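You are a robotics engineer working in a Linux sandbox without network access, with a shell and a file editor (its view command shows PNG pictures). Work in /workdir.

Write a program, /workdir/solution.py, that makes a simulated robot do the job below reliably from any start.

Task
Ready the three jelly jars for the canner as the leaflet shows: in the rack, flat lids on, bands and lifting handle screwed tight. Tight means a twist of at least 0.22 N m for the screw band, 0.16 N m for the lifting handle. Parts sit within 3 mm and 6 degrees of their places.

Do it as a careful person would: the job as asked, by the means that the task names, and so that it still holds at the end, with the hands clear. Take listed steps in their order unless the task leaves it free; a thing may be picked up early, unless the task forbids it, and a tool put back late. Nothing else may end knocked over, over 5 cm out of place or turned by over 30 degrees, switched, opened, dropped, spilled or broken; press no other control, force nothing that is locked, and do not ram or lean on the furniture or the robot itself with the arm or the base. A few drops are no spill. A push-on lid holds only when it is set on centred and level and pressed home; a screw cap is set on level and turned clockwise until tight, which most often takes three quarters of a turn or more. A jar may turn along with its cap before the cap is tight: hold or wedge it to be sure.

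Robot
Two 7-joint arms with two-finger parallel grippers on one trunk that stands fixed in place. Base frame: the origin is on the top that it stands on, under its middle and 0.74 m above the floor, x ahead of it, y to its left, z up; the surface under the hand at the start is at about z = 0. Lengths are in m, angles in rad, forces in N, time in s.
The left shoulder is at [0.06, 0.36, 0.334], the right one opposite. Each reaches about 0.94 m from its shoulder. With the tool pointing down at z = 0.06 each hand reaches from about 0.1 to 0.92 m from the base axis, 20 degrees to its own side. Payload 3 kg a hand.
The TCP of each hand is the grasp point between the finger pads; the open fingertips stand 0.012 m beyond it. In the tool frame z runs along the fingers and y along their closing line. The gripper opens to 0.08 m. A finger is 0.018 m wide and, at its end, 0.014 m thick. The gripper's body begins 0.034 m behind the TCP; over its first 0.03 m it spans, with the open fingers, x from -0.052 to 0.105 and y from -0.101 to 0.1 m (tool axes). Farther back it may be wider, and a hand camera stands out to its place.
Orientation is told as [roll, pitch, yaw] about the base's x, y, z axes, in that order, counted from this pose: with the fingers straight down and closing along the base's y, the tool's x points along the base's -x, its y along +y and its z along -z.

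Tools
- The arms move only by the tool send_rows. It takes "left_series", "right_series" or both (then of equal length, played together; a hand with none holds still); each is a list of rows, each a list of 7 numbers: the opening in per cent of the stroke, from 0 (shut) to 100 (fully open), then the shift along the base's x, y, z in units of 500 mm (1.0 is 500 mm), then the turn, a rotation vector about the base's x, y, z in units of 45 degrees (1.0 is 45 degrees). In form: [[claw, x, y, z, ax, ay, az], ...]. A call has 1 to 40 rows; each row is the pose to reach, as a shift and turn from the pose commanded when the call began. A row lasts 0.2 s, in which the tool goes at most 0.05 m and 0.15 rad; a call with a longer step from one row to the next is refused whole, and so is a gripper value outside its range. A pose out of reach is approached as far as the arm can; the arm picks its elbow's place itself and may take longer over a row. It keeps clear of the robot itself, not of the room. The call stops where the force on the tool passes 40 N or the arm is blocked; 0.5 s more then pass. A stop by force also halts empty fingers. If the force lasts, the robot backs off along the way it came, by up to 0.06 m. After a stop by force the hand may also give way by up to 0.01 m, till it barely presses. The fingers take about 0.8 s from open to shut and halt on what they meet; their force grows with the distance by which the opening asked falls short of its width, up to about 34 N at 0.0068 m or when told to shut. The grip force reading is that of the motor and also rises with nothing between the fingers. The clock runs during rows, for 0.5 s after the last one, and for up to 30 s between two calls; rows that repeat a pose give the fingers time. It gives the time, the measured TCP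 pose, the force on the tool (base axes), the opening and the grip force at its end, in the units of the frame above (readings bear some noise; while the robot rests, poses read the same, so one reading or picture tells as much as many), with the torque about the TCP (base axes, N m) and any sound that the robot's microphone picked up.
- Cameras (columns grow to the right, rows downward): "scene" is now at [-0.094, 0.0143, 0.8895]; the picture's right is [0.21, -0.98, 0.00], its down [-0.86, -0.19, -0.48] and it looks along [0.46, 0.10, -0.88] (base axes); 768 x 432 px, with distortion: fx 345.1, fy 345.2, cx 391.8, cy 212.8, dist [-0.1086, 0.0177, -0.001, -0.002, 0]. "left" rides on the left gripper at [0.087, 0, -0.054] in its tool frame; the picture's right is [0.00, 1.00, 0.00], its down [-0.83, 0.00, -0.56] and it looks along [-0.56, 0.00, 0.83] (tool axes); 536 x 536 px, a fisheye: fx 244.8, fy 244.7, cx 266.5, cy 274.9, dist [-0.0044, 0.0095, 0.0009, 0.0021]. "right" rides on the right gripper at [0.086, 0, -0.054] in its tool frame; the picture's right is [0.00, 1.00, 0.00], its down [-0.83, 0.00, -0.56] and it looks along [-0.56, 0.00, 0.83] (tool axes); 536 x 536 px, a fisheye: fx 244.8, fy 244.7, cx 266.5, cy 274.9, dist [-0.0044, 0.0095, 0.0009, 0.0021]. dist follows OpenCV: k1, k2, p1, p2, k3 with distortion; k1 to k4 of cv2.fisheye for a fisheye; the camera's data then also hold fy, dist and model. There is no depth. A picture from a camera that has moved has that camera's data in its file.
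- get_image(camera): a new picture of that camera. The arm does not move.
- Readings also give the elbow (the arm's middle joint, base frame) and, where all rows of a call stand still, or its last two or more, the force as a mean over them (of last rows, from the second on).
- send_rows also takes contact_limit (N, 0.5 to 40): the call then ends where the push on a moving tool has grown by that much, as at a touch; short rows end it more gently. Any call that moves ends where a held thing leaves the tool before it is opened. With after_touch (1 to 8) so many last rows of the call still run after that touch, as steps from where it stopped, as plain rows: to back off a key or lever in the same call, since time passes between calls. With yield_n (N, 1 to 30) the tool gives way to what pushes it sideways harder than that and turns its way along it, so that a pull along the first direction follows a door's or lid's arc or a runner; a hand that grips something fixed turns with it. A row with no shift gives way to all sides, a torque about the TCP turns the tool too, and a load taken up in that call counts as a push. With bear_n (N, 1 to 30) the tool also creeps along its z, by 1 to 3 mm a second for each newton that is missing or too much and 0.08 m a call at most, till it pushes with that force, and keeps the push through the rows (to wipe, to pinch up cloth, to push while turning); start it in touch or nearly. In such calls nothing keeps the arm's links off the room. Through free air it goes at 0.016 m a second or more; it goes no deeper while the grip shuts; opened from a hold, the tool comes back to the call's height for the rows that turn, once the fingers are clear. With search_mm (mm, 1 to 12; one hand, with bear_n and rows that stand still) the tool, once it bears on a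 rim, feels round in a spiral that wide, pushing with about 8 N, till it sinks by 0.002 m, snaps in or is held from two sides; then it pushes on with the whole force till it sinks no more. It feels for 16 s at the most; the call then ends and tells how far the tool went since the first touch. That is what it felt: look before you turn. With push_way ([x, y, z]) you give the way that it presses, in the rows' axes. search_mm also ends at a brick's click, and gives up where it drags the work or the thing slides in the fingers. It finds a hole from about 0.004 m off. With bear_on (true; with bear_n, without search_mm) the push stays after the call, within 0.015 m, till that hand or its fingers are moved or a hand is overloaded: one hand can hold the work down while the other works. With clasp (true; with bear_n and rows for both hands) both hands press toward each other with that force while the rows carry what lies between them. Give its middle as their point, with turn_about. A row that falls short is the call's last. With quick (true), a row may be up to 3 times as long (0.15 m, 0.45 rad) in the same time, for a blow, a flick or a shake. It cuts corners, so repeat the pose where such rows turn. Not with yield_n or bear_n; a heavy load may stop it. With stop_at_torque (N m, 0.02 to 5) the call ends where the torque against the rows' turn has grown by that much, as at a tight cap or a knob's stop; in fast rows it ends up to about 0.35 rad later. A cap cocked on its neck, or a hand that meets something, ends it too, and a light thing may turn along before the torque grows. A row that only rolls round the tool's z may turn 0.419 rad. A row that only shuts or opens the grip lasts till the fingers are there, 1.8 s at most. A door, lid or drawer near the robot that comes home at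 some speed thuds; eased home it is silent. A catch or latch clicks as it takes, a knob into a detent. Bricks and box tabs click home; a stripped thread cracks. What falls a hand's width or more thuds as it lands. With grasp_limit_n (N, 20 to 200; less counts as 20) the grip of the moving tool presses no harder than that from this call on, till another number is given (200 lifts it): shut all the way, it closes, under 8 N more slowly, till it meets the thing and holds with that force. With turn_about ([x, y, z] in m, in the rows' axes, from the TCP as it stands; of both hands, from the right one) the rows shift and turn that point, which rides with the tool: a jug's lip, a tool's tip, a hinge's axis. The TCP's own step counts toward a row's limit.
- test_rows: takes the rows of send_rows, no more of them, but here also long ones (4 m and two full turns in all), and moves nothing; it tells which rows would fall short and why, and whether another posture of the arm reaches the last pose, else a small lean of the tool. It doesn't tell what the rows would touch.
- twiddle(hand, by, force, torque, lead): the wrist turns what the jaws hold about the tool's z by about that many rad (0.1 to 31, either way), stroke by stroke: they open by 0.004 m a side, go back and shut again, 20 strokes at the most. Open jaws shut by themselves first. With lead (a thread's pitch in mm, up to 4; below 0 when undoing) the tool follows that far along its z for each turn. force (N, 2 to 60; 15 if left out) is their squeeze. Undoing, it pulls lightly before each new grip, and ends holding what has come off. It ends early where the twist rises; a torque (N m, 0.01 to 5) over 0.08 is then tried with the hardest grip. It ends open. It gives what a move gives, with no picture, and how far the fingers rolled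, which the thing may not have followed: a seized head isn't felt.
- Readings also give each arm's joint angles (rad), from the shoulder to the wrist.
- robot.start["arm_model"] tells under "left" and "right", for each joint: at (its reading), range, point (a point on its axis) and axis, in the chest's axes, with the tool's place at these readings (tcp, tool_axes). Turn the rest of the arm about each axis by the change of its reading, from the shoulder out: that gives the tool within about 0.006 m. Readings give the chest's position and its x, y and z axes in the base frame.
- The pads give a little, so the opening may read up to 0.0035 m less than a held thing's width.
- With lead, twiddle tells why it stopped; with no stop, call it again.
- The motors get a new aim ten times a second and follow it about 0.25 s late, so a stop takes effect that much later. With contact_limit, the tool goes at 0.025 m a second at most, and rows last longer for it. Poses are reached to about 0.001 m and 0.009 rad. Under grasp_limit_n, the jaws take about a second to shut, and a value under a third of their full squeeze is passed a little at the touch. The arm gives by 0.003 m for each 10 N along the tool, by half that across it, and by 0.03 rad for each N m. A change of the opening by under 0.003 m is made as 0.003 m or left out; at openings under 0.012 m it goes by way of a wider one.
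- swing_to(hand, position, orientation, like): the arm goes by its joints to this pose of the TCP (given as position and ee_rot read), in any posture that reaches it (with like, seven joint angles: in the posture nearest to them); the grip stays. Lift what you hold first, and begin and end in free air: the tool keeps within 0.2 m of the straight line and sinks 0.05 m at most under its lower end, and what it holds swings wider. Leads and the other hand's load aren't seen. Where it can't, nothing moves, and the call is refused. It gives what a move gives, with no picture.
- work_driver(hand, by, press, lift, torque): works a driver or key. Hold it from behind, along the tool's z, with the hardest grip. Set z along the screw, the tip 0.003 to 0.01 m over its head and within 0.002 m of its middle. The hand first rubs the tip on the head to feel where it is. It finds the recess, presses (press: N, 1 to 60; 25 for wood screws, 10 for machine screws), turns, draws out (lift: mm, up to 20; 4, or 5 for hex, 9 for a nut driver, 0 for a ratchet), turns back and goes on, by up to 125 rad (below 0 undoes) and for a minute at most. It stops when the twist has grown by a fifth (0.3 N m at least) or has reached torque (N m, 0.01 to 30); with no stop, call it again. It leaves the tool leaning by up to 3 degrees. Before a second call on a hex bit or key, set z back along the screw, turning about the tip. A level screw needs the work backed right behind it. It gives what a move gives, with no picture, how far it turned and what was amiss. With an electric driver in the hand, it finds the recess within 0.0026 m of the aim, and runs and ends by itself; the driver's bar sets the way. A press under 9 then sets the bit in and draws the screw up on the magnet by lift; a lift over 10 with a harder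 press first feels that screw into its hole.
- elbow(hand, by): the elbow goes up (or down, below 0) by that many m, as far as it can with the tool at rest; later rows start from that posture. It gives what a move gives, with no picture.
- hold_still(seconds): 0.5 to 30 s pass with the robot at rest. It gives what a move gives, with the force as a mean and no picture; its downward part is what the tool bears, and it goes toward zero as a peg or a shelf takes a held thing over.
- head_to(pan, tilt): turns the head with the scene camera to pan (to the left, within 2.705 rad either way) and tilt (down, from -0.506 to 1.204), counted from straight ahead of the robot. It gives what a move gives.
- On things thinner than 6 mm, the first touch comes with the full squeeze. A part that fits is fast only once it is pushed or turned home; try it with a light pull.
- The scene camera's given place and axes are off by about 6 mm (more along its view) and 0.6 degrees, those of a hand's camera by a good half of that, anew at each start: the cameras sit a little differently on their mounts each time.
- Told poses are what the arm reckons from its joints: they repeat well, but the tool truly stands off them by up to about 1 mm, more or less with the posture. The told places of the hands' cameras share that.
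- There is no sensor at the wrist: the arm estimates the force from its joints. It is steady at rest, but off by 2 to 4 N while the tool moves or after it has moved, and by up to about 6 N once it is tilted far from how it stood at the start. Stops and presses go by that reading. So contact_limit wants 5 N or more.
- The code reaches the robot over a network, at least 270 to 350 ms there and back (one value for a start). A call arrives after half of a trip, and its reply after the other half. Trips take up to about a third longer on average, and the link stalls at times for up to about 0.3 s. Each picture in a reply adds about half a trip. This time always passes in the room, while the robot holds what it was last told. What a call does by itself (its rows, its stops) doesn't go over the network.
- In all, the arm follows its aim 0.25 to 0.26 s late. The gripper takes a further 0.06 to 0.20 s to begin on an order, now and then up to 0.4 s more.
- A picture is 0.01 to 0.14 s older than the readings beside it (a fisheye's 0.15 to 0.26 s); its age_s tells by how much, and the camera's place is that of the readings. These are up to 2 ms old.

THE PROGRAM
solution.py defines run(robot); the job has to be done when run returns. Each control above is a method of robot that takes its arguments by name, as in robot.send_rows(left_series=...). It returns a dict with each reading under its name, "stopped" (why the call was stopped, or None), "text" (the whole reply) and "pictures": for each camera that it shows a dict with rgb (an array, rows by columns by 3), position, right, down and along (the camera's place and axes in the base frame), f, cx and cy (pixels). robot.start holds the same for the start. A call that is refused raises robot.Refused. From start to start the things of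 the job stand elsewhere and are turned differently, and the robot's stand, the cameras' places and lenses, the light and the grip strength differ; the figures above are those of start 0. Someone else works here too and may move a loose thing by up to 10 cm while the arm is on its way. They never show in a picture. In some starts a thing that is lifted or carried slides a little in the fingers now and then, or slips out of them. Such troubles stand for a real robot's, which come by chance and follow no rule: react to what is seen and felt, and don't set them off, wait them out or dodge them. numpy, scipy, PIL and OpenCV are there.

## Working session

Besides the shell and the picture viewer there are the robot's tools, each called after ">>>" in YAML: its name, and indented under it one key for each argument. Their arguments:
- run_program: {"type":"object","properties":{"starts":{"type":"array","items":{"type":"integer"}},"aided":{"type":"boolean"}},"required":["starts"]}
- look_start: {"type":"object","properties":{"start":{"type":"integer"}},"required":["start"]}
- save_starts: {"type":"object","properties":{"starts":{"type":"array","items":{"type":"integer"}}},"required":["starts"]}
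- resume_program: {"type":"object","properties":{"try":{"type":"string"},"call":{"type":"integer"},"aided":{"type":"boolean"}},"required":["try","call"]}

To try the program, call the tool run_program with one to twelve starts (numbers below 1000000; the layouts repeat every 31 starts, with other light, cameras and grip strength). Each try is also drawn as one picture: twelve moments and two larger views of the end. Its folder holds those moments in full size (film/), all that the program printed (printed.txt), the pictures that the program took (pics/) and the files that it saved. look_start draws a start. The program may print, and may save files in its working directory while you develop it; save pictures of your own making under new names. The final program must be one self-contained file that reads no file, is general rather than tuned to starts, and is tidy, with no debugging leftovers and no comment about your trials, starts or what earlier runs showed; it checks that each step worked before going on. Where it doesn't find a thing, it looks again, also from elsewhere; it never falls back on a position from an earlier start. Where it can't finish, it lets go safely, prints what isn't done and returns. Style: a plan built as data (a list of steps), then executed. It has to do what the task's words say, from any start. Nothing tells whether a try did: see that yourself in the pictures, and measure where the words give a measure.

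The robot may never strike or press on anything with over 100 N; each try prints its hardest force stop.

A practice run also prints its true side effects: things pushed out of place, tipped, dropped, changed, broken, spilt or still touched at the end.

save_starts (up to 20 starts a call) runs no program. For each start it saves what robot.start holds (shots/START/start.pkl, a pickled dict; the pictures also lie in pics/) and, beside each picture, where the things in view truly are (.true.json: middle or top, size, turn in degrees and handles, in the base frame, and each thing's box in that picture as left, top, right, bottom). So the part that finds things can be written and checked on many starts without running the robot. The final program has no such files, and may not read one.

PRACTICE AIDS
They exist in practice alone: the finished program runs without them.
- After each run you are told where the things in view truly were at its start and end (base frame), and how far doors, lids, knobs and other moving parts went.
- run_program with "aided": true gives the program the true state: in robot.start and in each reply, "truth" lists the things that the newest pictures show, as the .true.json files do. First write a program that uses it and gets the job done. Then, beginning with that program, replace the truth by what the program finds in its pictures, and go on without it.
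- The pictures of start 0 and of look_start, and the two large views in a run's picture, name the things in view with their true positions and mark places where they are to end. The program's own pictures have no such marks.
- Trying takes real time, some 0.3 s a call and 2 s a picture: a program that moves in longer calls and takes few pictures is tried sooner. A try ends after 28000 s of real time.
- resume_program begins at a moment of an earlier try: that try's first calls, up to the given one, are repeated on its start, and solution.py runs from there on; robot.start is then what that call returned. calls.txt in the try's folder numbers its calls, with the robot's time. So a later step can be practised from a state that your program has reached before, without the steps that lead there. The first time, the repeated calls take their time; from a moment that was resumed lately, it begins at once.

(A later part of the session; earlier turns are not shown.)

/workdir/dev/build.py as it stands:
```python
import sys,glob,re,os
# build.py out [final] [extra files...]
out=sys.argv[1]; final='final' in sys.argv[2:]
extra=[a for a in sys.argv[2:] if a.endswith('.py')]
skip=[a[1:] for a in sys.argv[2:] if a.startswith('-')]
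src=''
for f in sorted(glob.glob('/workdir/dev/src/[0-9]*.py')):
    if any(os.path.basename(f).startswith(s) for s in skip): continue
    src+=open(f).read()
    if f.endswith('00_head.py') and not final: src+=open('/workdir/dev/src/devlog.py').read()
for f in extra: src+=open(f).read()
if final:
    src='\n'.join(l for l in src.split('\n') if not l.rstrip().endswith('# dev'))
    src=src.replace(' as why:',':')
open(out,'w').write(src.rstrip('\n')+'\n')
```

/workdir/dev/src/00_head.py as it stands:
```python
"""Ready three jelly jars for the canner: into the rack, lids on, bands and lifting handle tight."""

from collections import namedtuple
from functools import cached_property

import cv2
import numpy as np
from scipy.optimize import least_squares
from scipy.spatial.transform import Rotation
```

```bash
cd /workdir/dev/src; cat 40_world.py 50_hand.py
```

```text
# --------------------------------------------------------------------------- what stands on the table

TABLE = block((-1.0, -2.0, -1.0), (2.0, 2.0, 0.0))
TRAVEL_FLOOR = block((-1.0, -2.0, -1.0), (2.0, 2.0, CARRY_HEIGHT - 0.005))
MAST = capsule(np.zeros(3), np.array([-0.1, 0.0, 0.9]), 0.06)
STUD = 3


class Trouble(Exception):
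    """A step did not work out as planned."""


class Thing:
    """One jar, lid, band or handle; place is its cup, or the stud, once it is there."""

    def __init__(self, kind, pose, views=()):
        self.kind, self.pose, self.views = kind, pose, list(views)
        self.place, self.tight = None, False

    @property
    def middle(self):
        return self.pose[:3, 3]


class World:
    """Everything that the pictures have shown so far."""

    def __init__(self, scene):
        self.rack = frame(spot_rack([scene])[0])
        self.far = self.left = 0.0
        self.measure_table([scene])
        self.boards, self.leaflet, self.pedestals = {}, None, []
        self.things = []

    def measure_table(self, views):
        self.far = table_edge(views, self.rack, X, self.rack[0, 3] + 0.34)
        self.left = table_edge(views, self.rack, Y, max(self.rack[1, 3] + 0.4, 0.5))

    def measure_fixtures(self, views):
        """Finds the boards and the leaflet; tells whether all of them showed."""
        low, high = (0.05, self.rack[1, 3] - 0.6), (self.far, self.left)
        boards = {board: board.find(views, low, high) for board in (JAR_BOARD, LID_BOARD)}
        leaflet, score = LEAFLET.find(views, self.rack)
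        log("fixtures", [(p[:2, 3], s) for p, s in boards.values()], leaflet[:2, 3], score)  # dev
        if min(score, *(found[1] for found in boards.values())) < 0.25:
            return False
        self.boards, self.leaflet = {board: found[0] for board, found in boards.items()}, leaflet
        return True

    def room(self):
        """The walls at the table's far and left edges, with the window sill and the breaker box."""
        far, left = self.far, self.left
        return [MAST, block((far, -2.0, 0.0), (far + 1.0, 2.0, 2.0)),
                block((far - 0.05, -2.0, 0.2), (far + 1.0, left - 0.7, 2.0)),
                block((-1.0, left, 0.0), (2.0, left + 1.0, 2.0)),
                block((far - 0.58, left - 0.085, 0.47), (far - 0.24, left + 1.0, 2.0)),
                block((far - 0.56, left - 0.115, 0.65), (far - 0.49, left + 1.0, 0.82))]

    def ground(self):
        return [TABLE] + [board.solids(pose)[0] for board, pose in self.boards.items()]

    def standing(self, without=()):
        """What stands on the table; until that is known, the room that it may take up."""
        if self.leaflet is None:
            return [block((0.1, -2.0, 0.0), (2.0, 2.0, 0.125)), block((self.rack[0, 3] + 0.2, -2.0, 0.0), (2.0, 2.0, 0.27))]
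        solids = RACK.solids(self.rack) + LEAFLET.solids(self.leaflet) + self.pedestals
        solids += [solid for board, pose in self.boards.items() for solid in board.solids(pose)[1:]]
        return solids + [solid for thing in self.things if thing not in without for solid in thing.kind.solids(thing.pose)]

    def solids(self, without=()):
        return self.ground() + self.room() + self.standing(without)

    # ---- the rack and what is in it

    def placed(self, kind, place):
        return next((thing for thing in self.things if thing.kind is kind and thing.place == place), None)

    def loose(self, kind):
        return [thing for thing in self.things if thing.kind is kind and thing.place is None]

    def stack(self, place):
        return [thing for kind in KINDS for thing in [self.placed(kind, place)] if thing]

    def seat(self, kind, place):
        """Where a thing's middle belongs as it is put in place."""
        below = [thing for thing in self.stack(place) if KINDS.index(thing.kind) < KINDS.index(kind)]
        spot = below[-1].middle if below else carry(self.rack, np.vstack([CUPS, np.zeros(3)]))[place]
        return np.array([*spot[:2], kind.seat])

    def move_rack(self, pose):
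        for thing in self.things:
            if thing.place is not None:
                thing.pose = pose @ inverse(self.rack) @ thing.pose
        self.rack = pose

    def locate_rack(self, views):
        """Finds the rack again by its rim, and its turn by what its cups hold."""
        before = self.rack
        for wide in (False, True):
            if wide:
                middle = spot_rack(views, before[:3, 3] - 0.24, before[:3, 3] + 0.24)[0]
                self.move_rack(frame(middle, before[:3, :3]))
            pose, score = fit(views, RACK, self.rack, motions=sliding, hiders=self.standing())
            log("     rack rim", (pose[:2, 3] - before[:2, 3]) * 1000, score)  # dev
            if score > 0.4:
                break
        else:
            self.move_rack(before)
            raise Trouble("the rack does not show")
        turns = np.radians(np.arange(-60.0, 60.0, 1.0))
        poses, score = pose @ spin(Z, turns), -0.1 * np.abs(turns)
        for cup in range(3):
            if self.placed(JAR, cup):
                name, height = ("gold", 0.064) if self.placed(LID, cup) else ("jelly", 0.0545)
                score += seen(views, name, carry(poses, CUPS[cup] + ring(0.017, height, 16))).mean(-1)
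            else:
                light = [seen(views, "light", carry(poses, (HOLES[cup][:, None] + ring(radius, 0.0, 4)).reshape(-1, 3)))
                         for radius in (0.0015, 0.0055)]
                score += np.clip(3.0 * (light[1] - light[0]) * (np.minimum(*light) > 0.0), -1.0, 1.0).mean(-1)
        log("     rack turn", np.degrees(turns[np.argmax(score)]), score.max())  # dev
        pose = poses[np.argmax(score)]
        empty = [cup for cup in range(3) if not self.placed(JAR, cup)]
        self.move_rack(fit_holes(views, pose, empty) if empty else pose)
        check("rack", self.rack)  # dev

    def locate_stack(self, views, cup):
        """Finds the top of what stands in a cup exactly; tells whether it is there."""
        stack = self.stack(cup)
        top = stack[-1]
        others = [solid for thing in self.things if thing not in stack for solid in thing.kind.solids(thing.pose)]
        pose, score = fit(views, top.kind, top.pose, (0.005, 0.003, 0.002, 0.0015), sliding, others + RACK.solids(self.rack)[2:])
        log("     stack", cup, top.kind.name, (pose[:2, 3] - top.middle[:2]) * 1000, score)  # dev
        check(top.kind.name, pose)  # dev
        if score < 0.8 * top.kind.least_fit:
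            return False
        for thing in stack:
            thing.pose = frame((*pose[:2, 3], thing.middle[2]))
        return True

    def still_placed(self, thing, views):
        """Whether the views show a placed thing sitting level on what is under it; its place is made exact."""
        kind, stack = thing.kind, self.stack(thing.place)
        hiders = RACK.solids(self.rack)[2:] + [
            solid for other in self.things if other not in stack for solid in other.kind.solids(other.pose)]
        level, score = fit(views, kind, thing.pose, (0.005, 0.003, 0.002, 0.0015), sliding, hiders)
        free, free_score = fit(views, kind, level, (0.004, 0.003, 0.002, 0.0015), hiders=hiders)
        off = level[:2, 3] - self.seat(kind, thing.place)[:2]
        log("     placed?", kind.name, "off", off * 1000, "moved", (level[:2, 3] - thing.middle[:2]) * 1000, "score %.2f free %.2f" % (score, free_score), "dz %.1f tilt %.1f" % (1000 * (free[2, 3] - level[2, 3]), np.degrees(tilt_of(free))))  # dev
        check(kind.name, level)  # dev
        if score < max(0.8 * kind.least_fit, free_score - 0.2) or np.linalg.norm(off) > (0.012 if kind.thread else kind.play):
            return False
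        for each in stack if kind is BAND else [thing]:
            each.pose = frame((*level[:2, 3], each.middle[2]))
        return True

    def in_the_way(self, kind, place):
        """The loose things that lie on a place or close by it."""
        column = self.seat(kind, place) + np.linspace(kind.bottom, 0.1, 12)[:, None] * Z
        return [thing for thing in self.things if thing.place is None
                and clearance(column, thing.kind.solids(thing.pose)) < kind.parts[0][0] + 0.006]

    def adopt(self, thing):
        """Counts a thing as placed if it sits level where one of its kind belongs next."""
        kind = thing.kind
        for place in [STUD] if kind is HANDLE else range(3):
            if kind is HANDLE or len(self.stack(place)) == KINDS.index(kind):
                off = thing.middle - self.seat(kind, place)
                sunk = kind.seat - kind.thread.home if kind.thread else 0.0
                if np.linalg.norm(off[:2]) < kind.play and -0.004 - sunk < off[2] < 0.004 and tilt_of(thing.pose) < 0.11:
                    thing.place, thing.pose = place, frame(thing.middle - (off[2] if not sunk else 0.0) * Z)
                    return True
        return False

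    # ---- loose things

    def refine(self, thing, view):
        """Makes a loose thing's pose exact by a close view."""
        kind, hiders = thing.kind, self.hiders() + [
            solid for other in self.things if other is not thing for solid in other.kind.solids(other.pose)]
        near, score = fit([view], kind, thing.pose, motions=sliding, hiders=hiders)
        log("     near", kind.name, (near[:2, 3] - thing.middle[:2]) * 1000, "%.2f" % score)  # dev
        if score < 0.7 * kind.least_fit or np.linalg.norm(near[:3, 3] - thing.middle) > 0.007:
            raise Trouble(f"the {kind.name} is not where it was seen")
        thing.views = thing.views[-4:] + [view]
        pose = kind.settle(thing.views, fit(thing.views, kind, near, (0.004, 0.003, 0.002, 0.0015), hiders=hiders)[0])
        thing.pose = fit([view], kind, pose, (0.003, 0.002, 0.0015), sliding, hiders)[0]
        check(kind.name, thing.pose)  # dev

    def hiders(self):
        return LEAFLET.solids(self.leaflet) + [solid for board, pose in self.boards.items() for solid in board.solids(pose)]

    def search(self, views, middle, radius):
        """Replaces what was known of the loose things round a point by what the views show."""
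        area = Area(middle, radius, self.leaflet)
        hiders = self.hiders()
        old = [thing for thing in self.things if thing.place is None and area.holds(thing.middle[None])[0]]
        self.things = [thing for thing in self.things if thing not in old]
        for kind in KINDS:
            guesses = kind.guesses(views, area) + [[thing.pose] for thing in old if thing.kind is kind]
            for pose, score in sorted((kind.fit(views, poses, hiders=hiders) for poses in guesses), key=lambda f: -f[1]):
                rivals = [thing for thing in self.things if thing.kind is kind]
                apart = min((np.linalg.norm(thing.middle - pose[:3, 3]) for thing in rivals), default=1.0)
                log("   found", kind.name, pose[:3, 3], "tilt %.0f" % np.degrees(tilt_of(pose)), "%.2f" % score, "apart %.3f" % apart)  # dev
                if score > kind.least_fit and kind.lowest(pose) > -0.007 and apart > 0.025:
                    if len(rivals) >= (1 if kind is HANDLE else 3):
                        stale = [thing for thing in rivals if thing.place is None and thing.views[0] not in views]
                        if not stale or score < kind.least_fit + 0.1:
                            continue
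                        self.things.remove(min(stale, key=lambda thing: np.linalg.norm(thing.middle - middle)))
                    thing = Thing(kind, pose, views)
                    if not self.adopt(thing):
                        thing.pose = kind.settle(views, pose, hiders=hiders)
                    check(kind.name, thing.pose)  # dev
                    self.things.append(thing)
        for lid in self.loose(LID):
            if abs(lid.middle[2] + LID.bottom - PEDESTAL_TOP) < 1e-4 and clearance(lid.middle[None], self.pedestals) > 0.01:
                self.pedestals.append(Solid(frame(lid.middle * (1.0, 1.0, 0.0)), (0.017, PEDESTAL_TOP - 0.001)))

    def free_spots(self, views, without=()):
        """Points of bare felt, each with the room that it has round it."""
        spots = grid(np.arange(0.16, 0.56, 0.035), self.rack[1, 3] + np.arange(-0.49, 0.5, 0.035), (0.0,))
        bare = seen(views, "felt", spots[:, None] + np.vstack([ring(0.02, 0.0, 6), ring(0.045, 0.0, 12)])).mean(-1)
        room = clearance(spots[:, None] + 0.008 * Z, self.solids(without)[1:], most=0.12)
        return spots[(bare > 0.85) & (room > 0.05)], room[(bare > 0.85) & (room > 0.05)]


# --------------------------------------------------------------------------- one arm at work

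Move = namedtuple("Move", "cost hand way q opening")


def lifted(poses, points):
    """Pose(s) raised, if need be, till the given points of the tool frame are at carrying height."""
    short = CARRY_HEIGHT - carry(poses, points)[..., 2].min(-1)
    return shifted(poses, np.maximum(short, 0.0)[..., None] * Z)


class Hand:
    """Moves one arm clear of everything known, and keeps its last readings."""

    def __init__(self, robot, side, world):
        self.robot, self.side, self.world = robot, side, world
        self.chain = Chain(robot.start["arm_model"][side], np.array(robot.start["chest position"]))
        self.other = None
        self.opening = STROKE
        self.held, self.grip, self.held_width = None, None, 0.0
        self.read(robot.start)
        self.rest, self.parked = self.q, False
        self.mount = inverse(self.pose) @ camera_pose(robot.start["pictures"][side])
        self.felt, self.calibrated = None, False

    def read(self, reply):
        side = self.side
        axes = Rotation.from_euler("xyz", reply[side + "_ee_rot"]).as_matrix() @ TOOL_DOWN
        self.pose = frame(reply[side + "_position"], axes)
        self.q = np.array(reply[side + "_joint angles"], float)
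        self.width = reply[side + "_grip_width"]
        self.stopped = reply["stopped"]
        log_reply(side, reply)  # dev

    def command(self, control, **arguments):
        """Calls the robot, and notices if what the hand held is gone."""
        try:
            self.read(control(**arguments))
        except self.robot.Refused as refusal:
            raise Trouble(f"the {self.side} arm refused a move: {refusal}") from refusal
        self.parked = False
        if self.held and self.width < self.held_width - 0.008:
            name, self.held = self.held.kind.name, None
            raise Trouble(f"the {name} is no longer between the fingers")

    def outline(self):
        """Points of the gripper and of what it holds, in the tool frame."""
        points = hand_points(max(self.width, self.opening))[0]
        return np.vstack([points, carry(self.grip, self.held.kind.points())]) if self.held else points

    # ---- planning

    def surroundings(self, without=()):
        return self.world.solids(without) + self.other.chain.solids(self.other.rest)

    def arm_gap(self, q, solids):
        balls, radii = self.chain.place(q)[1], self.chain.radii
        return np.minimum(clearance(balls, solids, radii), clearance(balls[..., 8:, :], self.chain.column(), radii[8:]))

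    def tightness(self, poses, opening, without=(), slack=0.0):
        """A cost for how near the gripper comes to things at each pose; infinite where it may touch them."""
        points, margins = hand_points(opening)
        points, ground = carry(poses, points), self.world.ground()
        low = clearance(points, ground, margins, 0.005) + slack
        cost = np.where(low > 0.0004, 2.0 * (1.0 - ramp(low, 0.0, 0.005)) ** 2, np.inf)
        others = self.surroundings(without)[len(ground):] + self.chain.column()
        near = clearance(points[low > 0.0004], others, margins, 0.015) + slack
        cost[low > 0.0004] += np.where(near > 0.0015, 5.0 * (1.0 - ramp(near, 0.0, 0.015)) ** 2, np.inf)
        return cost

    def rank(self, poses, costs, solids, last=None):
        """The poses in reach, best first, each with its best posture: (cost, pose index, q)."""
        index, q = self.chain.postures(poses, last)
        margin = self.chain.margin(q)
        index, q, margin = index[margin > 0.1], q[margin > 0.1], margin[margin > 0.1]
        cost = (costs[index] + 8.0 * np.maximum(0.4 - margin, 0.0) + 0.5 * np.abs(q[:, 2]) + 0.4 * np.abs(q[:, 4])
                + np.abs(q - self.q) @ (0.3, 0.3, 0.3, 0.3, 0.2, 0.2, 0.1))
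        best = np.argsort(cost)[:2500]
        index, q, gap = index[best], q[best], self.arm_gap(q[best], solids)
        cost = np.where(gap > 0.005, cost[best] + 30.0 * np.maximum(0.05 - gap, 0.0), np.inf)
        order = np.argsort(cost)
        first = order[np.sort(np.unique(index[order], return_index=True)[1])]
        return [(cost[k], index[k], q[k]) for k in first if np.isfinite(cost[k])]

    def can_follow(self, q, poses, solids):
        """Whether the arm can move the tool on through the poses without changing its posture."""
        for pose in poses:
            near = self.chain.postures(pose[None], q[6] + np.linspace(-0.4, 0.4, 41))[1]
            steps = np.linalg.norm(near - q, axis=1)
            if not len(near) or steps.min() > 0.7:
                return False
            q = near[np.argmin(steps)]
            if self.chain.margin(q) < 0.06 or self.arm_gap(q[None], solids)[0] < 0.0:
                return False
        return True

    def plan(self, goals, costs, way_of, opening, without=(), last=None):
        """The best Move that takes the tool along the way to one of the goals and off again, or None."""
        costs = costs + self.tightness(goals, opening, without)
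        best = np.argsort(costs)[:300]
        best = best[np.isfinite(costs[best])]
        if not len(best):
            return None
        ways, solids = np.stack(way_of(goals[best]), 1), self.surroundings(without)
        costs = costs[best] + 0.5 * self.tightness(ways, opening, without).max(1)
        for cost, k, q in self.rank(ways[:, 0], costs, solids, last)[:12]:
            if self.can_follow(q, ways[k, 1:], solids):
                return Move(cost, self, ways[k], q, opening)
        return None

    def way_is_clear(self, postures, solids):
        """Whether the way through the postures keeps a margin from things, or as much as its ends do."""
        q = np.vstack([np.linspace(a, b, int(np.abs(b - a).max() / 0.06) + 3) for a, b in zip(postures, postures[1:])])
        points = carry(self.chain.place(q)[0], self.outline())
        gaps = np.stack([clearance(points, solids + self.chain.column()) - 0.02, clearance(points, [TRAVEL_FLOOR]),
                         self.arm_gap(q, solids) - 0.01])
        return np.all(gaps > np.minimum(gaps[:, (0, -1)].min(1, keepdims=True), 0.0) - 0.003)

    def route(self, goal):
        """Postures that lead from here to the goal posture; None if there is no clear way."""
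        solids = self.surroundings()
        if self.way_is_clear([self.q, goal], solids):
            return [goal]
        chance = np.random.default_rng(0)
        vias = self.q + chance.uniform(0.2, 0.8, (200, 1)) * (goal - self.q)
        vias += chance.normal(size=(200, 7)) * np.linspace(0.05, 0.7, 200)[:, None]
        vias[0] = (self.q + goal) / 2.0 - (0.0, 0.08, 0.0, 0.0, 0.0, 0.0, 0.0)
        for via in vias:
            if (self.chain.margin(via) > 0.12 and self.arm_gap(via[None], solids)[0] > 0.01
                    and self.way_is_clear([self.q, via, goal], solids)):
                return [via, goal]
        return None

    # ---- moving

    def travel(self, pose, q):
        """Goes through free air to a pose in the given posture; tells whether there was a way."""
        route = self.route(q)
        log("route", self.side, pose[:3, 3], q.round(2), route and len(route))  # dev
        for leg in route or ():
            for via in np.linspace(self.q, leg, int(np.abs(leg - self.q)[:6].max() / 1.4) + 2)[1:]:
                goal = pose if np.allclose(via, q) else self.chain.place(via)[0]
                self.command(self.robot.swing_to, hand=self.side, position=goal[:3, 3].tolist(), like=via.tolist(),
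                             orientation=Rotation.from_matrix(goal[:3, :3] @ TOOL_DOWN).as_euler("xyz").tolist())
                self.expect(goal, 0.01)
        return route is not None

    def expect(self, pose, tolerance):
        shift, turn = twist(self.pose, pose)
        if self.stopped or np.linalg.norm(shift) > tolerance or np.linalg.norm(turn) > 0.06:
            raise Trouble(f"the {self.side} hand did not get where it was sent ({self.stopped or 'it fell short'})")

    def go_to_best(self, poses, costs, gap=0.02):
        """Travels to the best of the poses that is clear and in reach; tells whether there was one."""
        solids = self.surroundings()
        clear = clearance(carry(poses, self.outline()), solids + self.chain.column()) > gap
        poses = poses[clear]
        return any(self.travel(poses[k], q) for _, k, q in self.rank(poses, costs[clear], solids)[:5])

    def send(self, shifts, turns=None, **options):
        """Sends rows, given as shifts and rotation vectors from the present pose."""
        turns = np.zeros_like(shifts) if turns is None else turns
        claw = np.full((len(shifts), 1), 100.0 * self.opening / STROKE)
        rows = np.hstack([claw, shifts / ROW_SHIFT, turns / ROW_TURN])
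        self.command(self.robot.send_rows, **{self.side + "_series": rows.tolist()}, **options)

    def glide(self, pose, pace=0.03, tolerance=0.004, **options):
        """Moves the tool straight to a pose, by at most pace metres a row."""
        shift, turn = twist(self.pose, pose)
        count = min(int(max(np.linalg.norm(shift) / pace, np.linalg.norm(turn) / 0.12)) + 1, 39)
        shares = np.append(np.arange(1, count + 1) / count, 1.0)[:, None]
        self.send(shares * shift, shares * turn, **options)
        self.expect(pose, tolerance)

    def rise(self, by=0.0):
        """Goes straight up by that much, and in any case to carrying height."""
        self.glide(lifted(shifted(self.pose, by * Z), self.outline()), 0.025, 0.02)

    def roll(self, by, pace, **options):
        """Turns the upright tool clockwise (seen from above); tells how far it went."""
        before, count = self.q[6], int(abs(by) / pace) + 1
        self.send(np.zeros((count, 3)), np.outer(np.arange(1, count + 1) / count, -by * Z), **options)
        return before - self.q[6]

    def bear(self, force, gap=0.0, **options):
        """Creeps down across a gap till the tool presses with that force."""
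        self.send(np.zeros((int(gap / 0.003) + 5, 3)), bear_n=force, push_way=[0.0, 0.0, -1.0], **options)

    def set_fingers(self, opening):
        if opening != self.opening:
            self.opening = opening
            self.send(np.zeros((2, 3)))

    def shut_on(self, kind, height):
        """Closes the fingers and checks by their opening that they hold the thing."""
        self.set_fingers(0.0)
        if not -0.006 < self.width - kind.width(height) < 0.003:
            self.set_fingers(min(self.width + 0.014, STROKE))
            raise Trouble(f"the fingers did not close on the {kind.name}")

    def let_go(self):
        """Opens a little and draws the fingers off."""
        self.held = None
        self.set_fingers(min(self.width + 0.014, STROKE))
        self.glide(backed(self.pose, 0.04), 0.02, 0.02)

    # ---- looking

    def look(self):
        picture = self.robot.get_image(camera=self.side)["pictures"][self.side]
        keep_picture(self, picture)  # dev
        return View(picture, self.pose @ self.mount, self.pose, self.width, self.felt)

    def look_from(self, target, distance, heading, lean=0.0, leeway=0.8):
        """A picture of a point, along about the given heading; none if there is no such place."""
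        headings, leans = heading + np.linspace(-leeway, leeway, 9), np.radians([-15.0, 0.0, 15.0, 30.0])
        sight = self.mount[:3, 3] + distance * self.mount[:3, 2]
        poses = frame(target) @ spin(Z, headings)[:, None] @ spin(Y, leans) @ frame(axes=TOOL_DOWN) @ frame(-sight)
        costs = 1.5 * np.abs(headings - heading)[:, None] + 4.0 * np.abs(leans - lean)
        return [self.look()] if self.go_to_best(poses.reshape(-1, 4, 4), costs.ravel()) else []

    def measure_grip(self, view):
        """Sees how the held thing sits in the fingers now, and leaves it out of the view."""
        kind, (x, y, z) = self.held.kind, self.pose[:3, :3].T
        guesses = [shifted(self.pose @ spin(Y, np.radians(pitch)) @ self.grip, -sag * Z)
                   for pitch in (0.0, -9.0, 9.0) for sag in (0.0, 0.007)]
        tips = lambda pose: (y, np.cross(y, pose[:3, 2])) if kind in (LID, BAND) else (y,)
        pose, score = best_fit([view], kind, guesses, motions=lambda pose: free_motions(pose, (x, y, z), tips(pose)))
        log("     grip", kind.name, "was", describe(self.grip), "now", describe(inverse(self.pose) @ pose), "%.2f" % score)  # dev
        check(kind.name + " by touch", self.pose @ self.grip, self.pose)  # dev
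        check(kind.name + " by sight", pose, self.pose)  # dev
        if score > 0.7 * kind.least_fit:
            self.grip = inverse(self.pose) @ facing(pose, y)
        view.cover(carry(self.pose @ self.grip, kind.points()))
        return score > 0.7 * kind.least_fit

    def park(self):
        """Waits out at its own side, with the hand high."""
        if not self.parked:
            out = np.sign(self.chain.shoulder[1])
            spots = grid((0.36, 0.44), out * np.array([0.56, 0.48, 0.4, 0.32, 0.24]), (0.34,))
            poses = frame(spots, TOOL_DOWN)[:, None] @ spin(Z, np.radians([-90.0, 0.0, 90.0]))
            self.go_to_best(poses.reshape(-1, 4, 4), np.repeat(-12.0 * np.abs(spots[:, 1]), 3), gap=0.04)
            self.rest, self.parked = self.q, True
```

```bash
cd /workdir/dev/src; cat 60_job.py devlog.py
```

```text
# --------------------------------------------------------------------------- the work

def grip_of(pitch, height):
    """The tool's pose on a thing: over its axis, leaned about the closing line."""
    return frame(np.multiply.outer(height, Z)) @ spin(Y, pitch) @ frame(axes=TOOL_DOWN)


def way_to_grasp(goals):
    """The tool's way to a grasp and up with the thing; the camera looks from the second pose."""
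    above = lifted(backed(goals, 0.07), hand_points(STROKE)[0])
    return [above, backed(goals, 0.07), backed(goals, 0.04), backed(goals, 0.02), goals,
            shifted(goals, 0.03 * Z), shifted(goals, 0.08 * Z)]


def way_to_release(points):
    """The tool's way down with a load and off again; the camera looks from the first pose."""
    return lambda goals: [lifted(shifted(goals, 0.06 * Z), points), shifted(goals, 0.03 * Z), goals,
                          backed(goals, 0.04), shifted(backed(goals, 0.04), 0.03 * Z)]


class Job:
    """The skills that the plan's steps use."""

    def __init__(self, robot):
        self.robot = robot
        self.world = World(View(robot.start["pictures"]["scene"]))
        self.hands = left, right = Hand(robot, "left", self.world), Hand(robot, "right", self.world)
        left.other, right.other = right, left
        self.hand = left
        self.overviews = []
        self.doubt = None
        self.chance, self.variety = np.random.default_rng(0), 0.0

    def use(self, hand):
        hand.other.park()
        self.hand = hand
        return hand

    def vary(self, costs):
        """After a failure, other choices get their turn."""
        return costs + self.variety * self.chance.random(np.shape(costs))

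    # ---- looking round

    def calibrate(self, hand):
        """Finds how the hand's camera sits on its mount, by the holes of the empty rack."""
        out, views = np.sign(hand.chain.shoulder[1]), []
        middle = spot_rack([View(self.robot.get_image(camera="scene")["pictures"]["scene"])])[0]
        for heading, distance, lean, aside in ((-1.8, 0.25, 0.26, 0.0), (-0.6, 0.34, 0.5, 0.07), (0.0, 0.27, 0.0, 0.0),
                                               (1.1, 0.25, 0.26, 0.0)):
            views += hand.look_from(middle + aside * out * Y, distance, self.vary(heading) * out, lean, 0.4)
        found = calibrate(views, hand.mount, middle)
        if found is None:
            raise Trouble(f"the {hand.side} camera does not see the rack's holes")
        hand.mount, self.world.rack = found
        hand.felt, hand.calibrated = np.median([view.felt for view in views], 0), True

    def overview(self, middle, distance):
        """Pictures of a point from three sides, by the hand on whose side it lies."""
        out = 1.0 if middle[1] > 0.5 * self.world.rack[1, 3] else -1.0
        hand, turn, views = self.use(self.hands[out < 0.0]), self.vary(0.0), []
        for heading in (0.0, -1.6, -3.1):
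            views += hand.look_from(middle * (1.0, 1.0, 0.0), distance, out * (heading + turn), 0.15)
        if len(views) < 2:
            raise Trouble("there is no place to look from")
        return views

    def survey(self):
        """Looks over the whole table."""
        world, views = self.world, {}
        for hand in self.hands:
            if not hand.calibrated:
                self.calibrate(self.use(hand))
            out = np.sign(hand.chain.shoulder[1])
            middle = np.array([0.35, world.rack[1, 3] + 0.23 * out, 0.0])
            views[hand] = middle, self.overview(middle, 0.4)
        self.overviews = [view for _, some in views.values() for view in some]
        if world.leaflet is None:
            world.measure_table(self.overviews)
        if not world.measure_fixtures(self.overviews):
            raise Trouble("the boards or the leaflet do not show")
        for middle, some in views.values():
            world.search(some, middle, 0.31)

    def look_again(self, middle):
        """Looks closely round a point where something went otherwise than planned."""
        middle = np.array([np.clip(middle[0], 0.2, 0.5), middle[1], 0.0])
        views = self.overview(middle, 0.3)
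        if np.linalg.norm(middle - self.world.rack[:3, 3]) < 0.25:
            self.review_rack(views)
        self.world.search(views, middle, 0.22)

    def review_rack(self, views):
        """Whatever no longer shows in its place is no longer counted as being there."""
        world = self.world
        world.locate_rack(views)
        for cup in range(3):
            while world.stack(cup) and not world.locate_stack(views, cup):
                world.things.remove(world.stack(cup)[-1])
        for handle in world.stack(STUD):
            if not world.still_placed(handle, views):
                world.things.remove(handle)

    # ---- planning

    def plan_release(self, hand, kind, grip, seats, costs, without):
        """The best Move that brings a thing, held in that way, to one of the seats."""
        opening = kind.width(inverse(grip)[2, 3]) + 0.013
        points = np.vstack([hand_points(opening)[0], carry(grip, kind.points())])
        return hand.plan(seats @ inverse(grip), self.vary(costs), way_to_release(points), opening, without)

    def plan_placing(self, hand, thing, grip, place):
        seats = frame(self.world.seat(thing.kind, place)) @ spin(Z, circle(24))
        return self.plan_release(hand, thing.kind, grip, seats, np.zeros(len(seats)), [thing] + self.world.stack(place))

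    def plan_setting_down(self, hand, thing, grip):
        """The best Move that leaves a thing on bare felt, upright if it can stand."""
        kind, (spots, room) = thing.kind, self.world.free_spots(self.overviews, [thing])
        leans = np.array([side * lean for lean in kind.rests for side in (-1.0, 1.0)])
        rests = spin(Y, np.radians(leans))
        rests = shifted(rests, -kind.lowest(rests)[:, None] * Z)
        roomy = carry(rests @ inverse(grip), hand_points(STROKE)[0])[..., 2].min(-1) > 0.004
        rests, leans = rests[roomy], np.abs(leans[roomy]) - min(kind.rests)
        far = np.linalg.norm((spots - thing.middle)[:, :2], axis=1)
        spot_costs = 5.0 * far + 40.0 * (0.12 - room) + 6.0 * np.abs(spots[:, 0] - 0.36)
        spots, spot_costs = spots[np.argsort(spot_costs)[:25]], np.sort(spot_costs)[:25]
        seats = frame(spots)[:, None, None] @ spin(Z, circle(12))[:, None] @ rests
        costs = np.broadcast_to(spot_costs[:, None, None] + 0.1 * leans, seats.shape[:3])
        if not seats.size:
            return None
        return self.plan_release(hand, kind, grip, seats.reshape(-1, 4, 4), costs.ravel(), [thing])

    def plan_grasp(self, thing, place):
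        """The best Move to a grasp with which the thing can go to its place or, with none given, to a free spot."""
        kind, stance = thing.kind, facing(thing.pose, np.cross(Z, thing.pose[:3, 2]))
        heights = kind.grips + (kind.spare_grips if place is None else ())
        pitches = np.arange(-180, 180, 4) if place is None else np.arange(kind.pitches[0], kind.pitches[1] + 1, 4)
        pitch, choice = grid(np.radians(pitches), np.arange(len(heights))).T
        grips = grip_of(pitch, np.take(heights, choice.astype(int)))
        goals = (stance @ spin(Z, circle(24)))[None] @ grips[:, None]
        tilt = np.pi - tilt_of(goals)
        costs = self.vary((4.0 * np.minimum(np.abs(pitch), 0.2) + 1.5 * pitch ** 2 + 0.7 * choice)[:, None]
                          + 1.5 * tilt ** 2 + 3.0 * np.abs(goals[..., 2, 1]))
        costs[(tilt > 1.15) | (np.abs(goals[..., 2, 1]) > 0.5)] = np.inf
        costs[carry(inverse(grips), kind.points())[..., 2].min(-1) < -0.031] = np.inf
        widths = np.array([kind.width(height) for height in grips[:, 2, 3]])
        ease = costs.copy()
        for width in np.unique(widths):
            usable = np.isfinite(costs) & (widths == width)[:, None]
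            ease[usable] += self.hand.tightness(goals[usable], width + 0.011, [thing])
        found = []
        for k in np.argsort(ease.min(1))[:np.isfinite(ease.min(1)).sum()]:
            if len(found) >= 4 and ease[k].min() > ease.min() + 0.5 or len(found) >= 10:
                break
            for hand in self.hands:
                onward = (self.plan_setting_down(hand, thing, inverse(grips[k])) if place is None
                          else self.plan_placing(hand, thing, inverse(grips[k]), place))
                for room, extra in ((0.02, 0.0), (0.011, 1.5)) if onward else ():
                    move = hand.plan(goals[k], costs[k] + extra, way_to_grasp, widths[k] + room, [thing])
                    if move:
                        found.append(move._replace(cost=move.cost + onward.cost))
                        log("     option", hand.side, "pitch %.0f h %.3f open %.3f cost %.1f + %.1f" % (np.degrees(pitch[k]), grips[k, 2, 3], move.opening, move.cost, onward.cost))  # dev
        return min(found, key=lambda move: move.cost, default=None)

    # ---- taking and putting

    def approach(self, move):
        """Brings the open hand to where it sees the thing before its fingers."""
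        hand = self.use(move.hand)
        hand.set_fingers(move.opening)
        if not hand.travel(move.way[0], move.q):
            raise Trouble(f"the {hand.side} arm has no clear way")
        if np.linalg.norm(twist(hand.pose, move.way[1])[0]) > 0.005:
            hand.glide(move.way[1])
        return hand

    def take(self, thing, move):
        """Grasps a thing and lifts it. Tells False if a closer look shows that the grasp has no room."""
        kind, before = thing.kind, thing.pose
        self.doubt = thing.middle
        hand = self.approach(move)
        self.world.refine(thing, hand.look())
        goal = facing(thing.pose, before[:3, 1]) @ inverse(before) @ move.way[4]
        if not np.isfinite(hand.tightness(goal[None], move.opening, [thing], slack=0.0005)[0]):
            hand.rise()
            return False
        hand.glide(backed(goal, 0.055))
        hand.glide(goal, 0.005, contact_limit=12.0)
        grip = inverse(hand.pose) @ thing.pose
        hand.shut_on(kind, inverse(grip)[2, 3])
        hand.grip = facing(along(grip[:3, 3] * (1.0, 0.0, 1.0), grip[:3, 2] * (1.0, 0.0, 1.0)), Y)
        hand.held, hand.held_width = thing, hand.width
        self.world.things.remove(thing)
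        hand.rise(0.03)
        return True

    def hover(self, hand, move):
        """Carries the held thing to above its goal and sees how it sits in the fingers."""
        if move is None or not hand.travel(move.way[0], move.q):
            raise Trouble(f"the {hand.side} arm has no way to put the {hand.held.kind.name} down")
        view = hand.look()
        return view if hand.measure_grip(view) else None

    def set_down(self, hand):
        """Leaves the held thing on a free spot."""
        thing = hand.held
        for _ in range(2):
            move, before = self.plan_setting_down(hand, thing, hand.grip), hand.grip
            self.hover(hand, move)
            if np.linalg.norm(before - hand.grip) < 0.1:
                break
        goal = shifted(move.way[2], -thing.kind.lowest(move.way[2] @ hand.grip) * Z)
        self.doubt = goal[:3, 3]
        hand.glide(shifted(goal, 0.012 * Z), 0.02)
        hand.bear(6.0, 0.012)
        thing.pose = hand.pose @ hand.grip
        self.world.things.append(thing)
        hand.let_go()
        hand.rise()

    def aim(self, hand, place):
        """From above its place, the tool's pose that puts the held thing level onto it."""
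        thing, world = hand.held, self.world
        for _ in range(4):
            view = self.hover(hand, self.plan_placing(hand, thing, hand.grip, place))
            if view is None:
                raise Trouble(f"the {thing.kind.name} does not show between the fingers")
            if not (world.stack(place) and world.locate_stack([view], place)):
                world.locate_rack([view])
                if world.stack(place) and not world.locate_stack([view], place):
                    raise Trouble("the jar does not show in its cup")
            now = hand.pose @ hand.grip
            goal = frame(world.seat(thing.kind, place)) @ inverse(along(now[:3, 3], now[:3, 2])) @ hand.pose
            shift, turn = twist(hand.pose, goal)
            if (np.linalg.norm(shift[:2]) < 0.02 and np.linalg.norm(turn) < 0.2
                    and np.isfinite(hand.tightness(goal[None], hand.width + 0.012, world.stack(place), 0.001)[0])):
                return goal
        raise Trouble(f"the {thing.kind.name} cannot be lined up with its place")

    def seat(self, hand, place):
        """Lowers the held thing into its place, feeling for it if it comes to rest too high."""
        kind = hand.held.kind
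        for _ in range(3):
            goal = self.aim(hand, place)
            hand.glide(shifted(goal, kind.way_in * Z), 0.015)
            hand.glide(shifted(goal, kind.way_in * Z))
            check(kind.name + " over its place", hand.pose @ hand.grip)  # dev
            hand.bear(8.0, kind.way_in)
            log("     high", hand.pose[2, 3] - goal[2, 3])  # dev
            if hand.pose[2, 3] - goal[2, 3] > 0.003:
                hand.bear(8.0, kind.way_in, search_mm=5.0 if kind is HANDLE else 3.0)
                log("     high after search", hand.pose[2, 3] - goal[2, 3])  # dev
            if -0.007 < hand.pose[2, 3] - goal[2, 3] < 0.003:
                return
            hand.rise(0.06)
        raise Trouble(f"the {kind.name} does not go down into its place")

    def fetch(self, kind, place):
        """Picks up a thing of that kind. Gives the hand, or None if something had to be set down elsewhere first."""
        world = self.world
        if not world.loose(kind):
            self.survey()
        blockers = world.in_the_way(kind, place)
        things = sorted(world.loose(kind), key=lambda thing: self.vary(
            tilt_of(thing.pose) + np.linalg.norm(thing.middle - world.rack[:3, 3])))
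        if not things:
            raise Trouble(f"no {kind.name} shows on the table")
        choices = [(thing, goal) for goal in (place, None) for thing in things]
        for thing, goal in [(thing, goal) for thing, goal in choices if thing in blockers or not blockers] + [
                (thing, None) for thing in blockers]:
            for _ in range(3):
                log("PLAN", kind.name, thing.middle, "tilt %.0f" % np.degrees(tilt_of(thing.pose)), goal)  # dev
                move = self.plan_grasp(thing, goal)
                if move is None:
                    break
                if self.take(thing, move):
                    if goal is not None:
                        return move.hand
                    self.set_down(move.hand)
                    return None
        raise Trouble(f"there is no room to grasp a {kind.name}")

    def put(self, kind, place):
        """Step: a thing of that kind goes to its place, and is seen to sit there."""
        hand = next((hand for hand in self.hands if hand.held), None) or self.fetch(kind, place)
        if hand is None:
            return
        thing, self.doubt = hand.held, self.world.rack[:3, 3]
        self.seat(hand, place)
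        thing.pose = frame((*(hand.pose @ hand.grip)[:2, 3], kind.seat))
        self.world.things.append(thing)
        hand.let_go()
        hand.rise(0.02)
        thing.place = place
        if not self.world.still_placed(thing, [hand.look()]):
            thing.place = None
            raise Trouble(f"the {kind.name} does not sit in its place")
        self.doubt = None

    # ---- screwing

    def plan_screwing(self, thing):
        """The best Move to a grasp from above, with the wrist wound back for a long stroke."""
        kind, without = thing.kind, self.world.stack(thing.place)
        goals = frame(thing.middle) @ spin(Z, circle(48)) @ grip_of(0.0, kind.grips[0])
        opening = kind.width(kind.grips[0]) + 0.014
        moves = [hand.plan(goals, self.vary(np.zeros(len(goals))), way_to_grasp, opening, without,
                           [hand.chain.high[6] - 0.42])
                 for hand in self.hands if np.isfinite(hand.tightness(goals, opening, without)).all()]
        if not any(moves):
            raise Trouble(f"there is no room to turn the {kind.name}")
        return min(filter(None, moves), key=lambda move: move.cost)

    def stroke(self, hand, thread, turned):
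        """Presses and turns as far as the wrist goes. Gives the whole turn so far, and whether the twist is reached."""
        hand.bear(thread.press)
        limits = {"bear_n": thread.press, "stop_at_torque": thread.torque}
        while hand.q[6] - hand.chain.low[6] > 0.6:
            pace = 0.2 if turned < thread.quick_turn - 0.3 else 0.07
            by = min(hand.q[6] - hand.chain.low[6] - 0.3, 39 * pace, thread.quick_turn - turned if pace > 0.1 else np.inf)
            turned += hand.roll(by, pace, **limits)
            check_turn(hand, turned)  # dev
            if hand.stopped:
                hand.bear(thread.press)
                turned += hand.roll(0.28, 0.025, **limits)
                check_turn(hand, turned)  # dev
                if hand.stopped:
                    return turned, True
        return turned, False

    def tighten(self, kind, place):
        """Step: the band or handle is screwed down till the twist stops the hand twice."""
        world, thread, height = self.world, kind.thread, kind.grips[0]
        thing = world.placed(kind, place)
        self.doubt = thing.middle
        hand = self.approach(self.plan_screwing(thing))
        if not world.still_placed(thing, [hand.look()]):
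            raise Trouble(f"the {kind.name} does not sit in its place")
        opening, turned, tight = hand.opening, 0.0, False
        while not tight and turned < thread.most_turn:
            goal = facing(frame(thing.middle + height * Z, TOOL_DOWN), hand.pose[:3, 1])
            if hand.pose[2, 3] - goal[2, 3] > 0.04:
                hand.glide(backed(goal, 0.03))
            hand.glide(goal, 0.005, contact_limit=12.0)
            hand.shut_on(kind, height)
            turned, tight = self.stroke(hand, thread, turned)
            thing.pose = frame((*hand.pose[:2, 3], max(hand.pose[2, 3] - height + 0.0005, thread.home)))
            hand.set_fingers(opening)
            hand.send(np.outer((0.5, 1.0), 0.016 * Z))
            if not tight:
                hand.roll(hand.q[6] - hand.chain.high[6] + 0.3, 0.38)
        hand.rise(0.06)
        if not tight:
            raise Trouble(f"the {kind.name} does not come tight")
        thing.pose[2, 3] = thread.home
        if not world.still_placed(thing, [hand.look()]):
            raise Trouble(f"the {kind.name} is not screwed home")
        thing.tight, self.doubt = True, None

    # ---- carrying out the plan

    def is_done(self, step):
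        thing = self.world.placed(step.kind, step.place)
        return thing is not None and (thing.tight or step.action is not Job.tighten)

    def clear_hand(self):
        """After a failure: the hand gets clear of things, and sets down what it still holds."""
        hand = self.hand
        if not hand.held:
            if hand.opening == 0.0 and hand.width > 0.008:
                hand.set_fingers(min(hand.width + 0.014, STROKE))
            if carry(hand.pose, hand.outline())[:, 2].min() < 0.14:
                hand.glide(backed(hand.pose, 0.04), 0.02, 0.03)
        hand.rise(0.01)
        if hand.held:
            self.set_down(hand)

    def next_step(self, plan):
        """The first step that is not done, after looking at whatever is in doubt; None if all is seen to be done."""
        if self.world.leaflet is None:
            self.survey()
        if self.doubt is not None:
            self.clear_hand()
            self.look_again(self.doubt)
            self.doubt = None
        if all(map(self.is_done, plan)):
            self.review_rack(self.overview(self.world.rack[:3, 3], 0.3))
        return next((step for step in plan if not self.is_done(step)), None)

    def carry_out(self, plan):
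        """Works through the plan. Gives the steps that are not done."""
        for hand in self.hands:
            hand.rise(max(0.37 - hand.pose[2, 3], 0.0))
            hand.rest = hand.q
        attempts = 0
        while attempts < MOST_ATTEMPTS:
            attempts += 1
            try:
                step = self.next_step(plan)
                if step is None:
                    break
                log("STEP", step.words)  # dev
                step.action(self, step.kind, step.place)
                if self.is_done(step):
                    attempts, self.variety = 0, 0.0
            except Trouble as trouble:
                print("Trying again:", trouble)
                log("TROUBLE", trouble)  # dev
                self.variety = 0.4 * attempts
        for finish in (self.clear_hand, self.hand.park, self.hand.other.park):
            try:
                finish()
            except Trouble as trouble:
                print("While clearing the hands:", trouble)
        return [step for step in plan if not self.is_done(step)]


# --------------------------------------------------------------------------- the plan

Step = namedtuple("Step", "action kind place words")

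MOST_ATTEMPTS = 7
PLAN = (
    [Step(Job.put, JAR, cup, f"jar {cup + 1} into the rack") for cup in range(3)]
    + [Step(Job.put, LID, cup, f"flat lid onto jar {cup + 1}") for cup in range(3)]
    + [step for cup in range(3) for step in (Step(Job.put, BAND, cup, f"screw band onto jar {cup + 1}"),
                                             Step(Job.tighten, BAND, cup, f"screw band of jar {cup + 1} tight"))]
    + [Step(Job.put, HANDLE, STUD, "lifting handle onto the stud"),
       Step(Job.tighten, HANDLE, STUD, "lifting handle tight")]
)


def run(robot):
    robot = Spy(robot)  # dev
    undone = Job(robot).carry_out(PLAN)
    print("Not done: " + "; ".join(step.words for step in undone) if undone else "The jars are ready for the canner.")
import time, pickle, os
np.set_printoptions(precision=4, suppress=True, linewidth=220)
_LOG = []; _T = {'truth': None, 'n': 0, 'clock': 0.0}
def log(*a):
    if not _LOG: _LOG.append(open('log.txt', 'w', buffering=1) if '/runs/' in os.getcwd() else open('/tmp/log.txt', 'w', buffering=1))
    print(*[np.round(x, 4 if np.abs(x).max() < 1 else 1) if isinstance(x, (np.ndarray, np.floating)) and np.size(x) and np.size(x) != 7 else x for x in a], file=_LOG[0])
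def log_reply(side, r):
    extra = [l[:260] for l in r["text"].split("\n") if not l.startswith(("left", "right", "chest", "head", "clock"))] if _T['n'] else ''
    log("  #%d" % _T['n'], side[0], r["clock"], r[side + "_position"], r[side + "_ee_rot"], "F", r[side + "_force"], "Tz", r[side + "_ft_torque"][2], "w", r[side + "_grip_width"], "q7", r[side + "_joint angles"][6], extra or "")
def describe(g):
    a = g[:3, 2]
    return "(%.1f %.1f %.1f p%.1f r%.1f)" % (*(1000 * g[:3, 3]), np.degrees(np.arctan2(a[0], -a[2])), np.degrees(np.arcsin(a[1])))
def nearest(name, p):
    T = [t for t in _T['truth'] or [] if t['name'].endswith(name.split()[0]) and 'centre' in t]
    return min(T, key=lambda t: np.linalg.norm(np.array(t['centre']) - p)) if T else None
def check(name, pose, tool=None):
    t = nearest(name, pose[:3, 3])
    if t:
        e = 1000 * (pose[:3, 3] - t['centre']) * ((1, 1, 0) if name == 'rack' else 1)
        if tool is not None: e = e @ tool[:3, :3]
        log("       ERR", name, np.round(e, 1), "tilt %.1f true %s" % (np.degrees(tilt_of(pose)), t['tilt']), t['centre'], t['yaw'])
def check_turn(hand, turned):
    p = hand.pose[:3, 3]
    log("     turned %.2f" % turned, [(n, t['centre'], t['yaw'], t['tilt']) for n in (('band', 'jar', 'rack') if p[2] < 0.1 else ('handle', 'rack')) for t in [nearest(n, p)] if t])
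def keep_picture(hand, picture):
    with open('views.pkl' if '/runs/' in os.getcwd() else '/tmp/views.pkl', 'ab') as f:
        pickle.dump(dict(n=_T['n'], side=hand.side, tool=hand.pose, mount=hand.mount, width=hand.width, felt=hand.felt, truth=_T['truth'],
                         held=hand.held and hand.held.kind.name, grip=hand.grip, pic={k: v for k, v in picture.items() if k != 'rgb'}), f)
    log("  #%d picture" % _T['n'], hand.side)
class Spy:
    def __init__(s, robot): s.robot, s.start, s.Refused = robot, robot.start, robot.Refused; _T['truth'] = robot.start.get('truth')
    def __getattr__(s, name):
        def call(**k):
            r = getattr(s.robot, name)(**k); _T['n'] += 1
            if r.get('truth'): _T['truth'] = r['truth']
            return r
        return call
```

```bash
cd /workdir; cp solution.py dev/old_survey_solution.py; python3 dev/build.py solution.py; python3 -c "import solution"; ls runs | tail -5; cat dev/fake.py | head -60
```

```text
018_start18
018_start24
018_start27
018_start3
018_start4
"""kinematic stand-in for the robot, for dry runs of the planner"""
import sys,time; sys.path.insert(0,'/workdir/dev'); sys.path.insert(0,'/workdir')
from common import *
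import solution as S
from solution import *
class Fake:
    class Refused(Exception): pass
    def __init__(s,n):
        s.start=start(n); s.start['truth']=truth(n); s.r=dict(s.start); s.r['text']=''; s.n=0
        s.C={h:Chain(s.start['arm_model'][h],np.array(s.start['chest position'])) for h in('left','right')}
    def put(s,h,T,q):
        s.r=dict(s.r); s.r[h+'_position']=T[:3,3].tolist(); s.r[h+'_ee_rot']=Rotation.from_matrix(T[:3,:3]@TOOL_DOWN).as_euler('xyz').tolist(); s.r[h+'_joint angles']=list(q); s.n+=1; return s.r
    def swing_to(s,hand,position,orientation,like):
        return s.put(hand,frame(position,Rotation.from_euler('xyz',orientation).as_matrix()@TOOL_DOWN),like)
    def send_rows(s,**k):
        h='left' if 'left_series' in k else 'right'; q=np.array(s.r[h+'_joint angles'])
        T0=frame(s.r[h+'_position'],Rotation.from_euler('xyz',s.r[h+'_ee_rot']).as_matrix()@TOOL_DOWN)
        for r in np.array(k[h+'_series']):
            T=frame(T0[:3,3]+r[1:4]*.5,Rotation.from_rotvec(r[4:]*np.pi/4).as_matrix()@T0[:3,:3])
            Q=s.C[h].postures(T[None],q[6]+np.linspace(-.6,.6,241))[1]
            if len(Q): q=Q[np.argmin(np.linalg.norm(Q-q,axis=1))]
            else: S.log('FAKE no ik')
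        s.r[h+'_grip_width']=r[0]*0.0008
        return s.put(h,T,q)
    def get_image(s,camera): return dict(pictures=s.start['pictures'],truth=s.start['truth'])
if __name__=='__main__':
    import os; os.chdir('/tmp')
    for n in map(int,sys.argv[1:]):
        t=time.time(); S.log('=====',n); f=Fake(n); S.run(f); print(n,f.n,round(time.time()-t,1))
```

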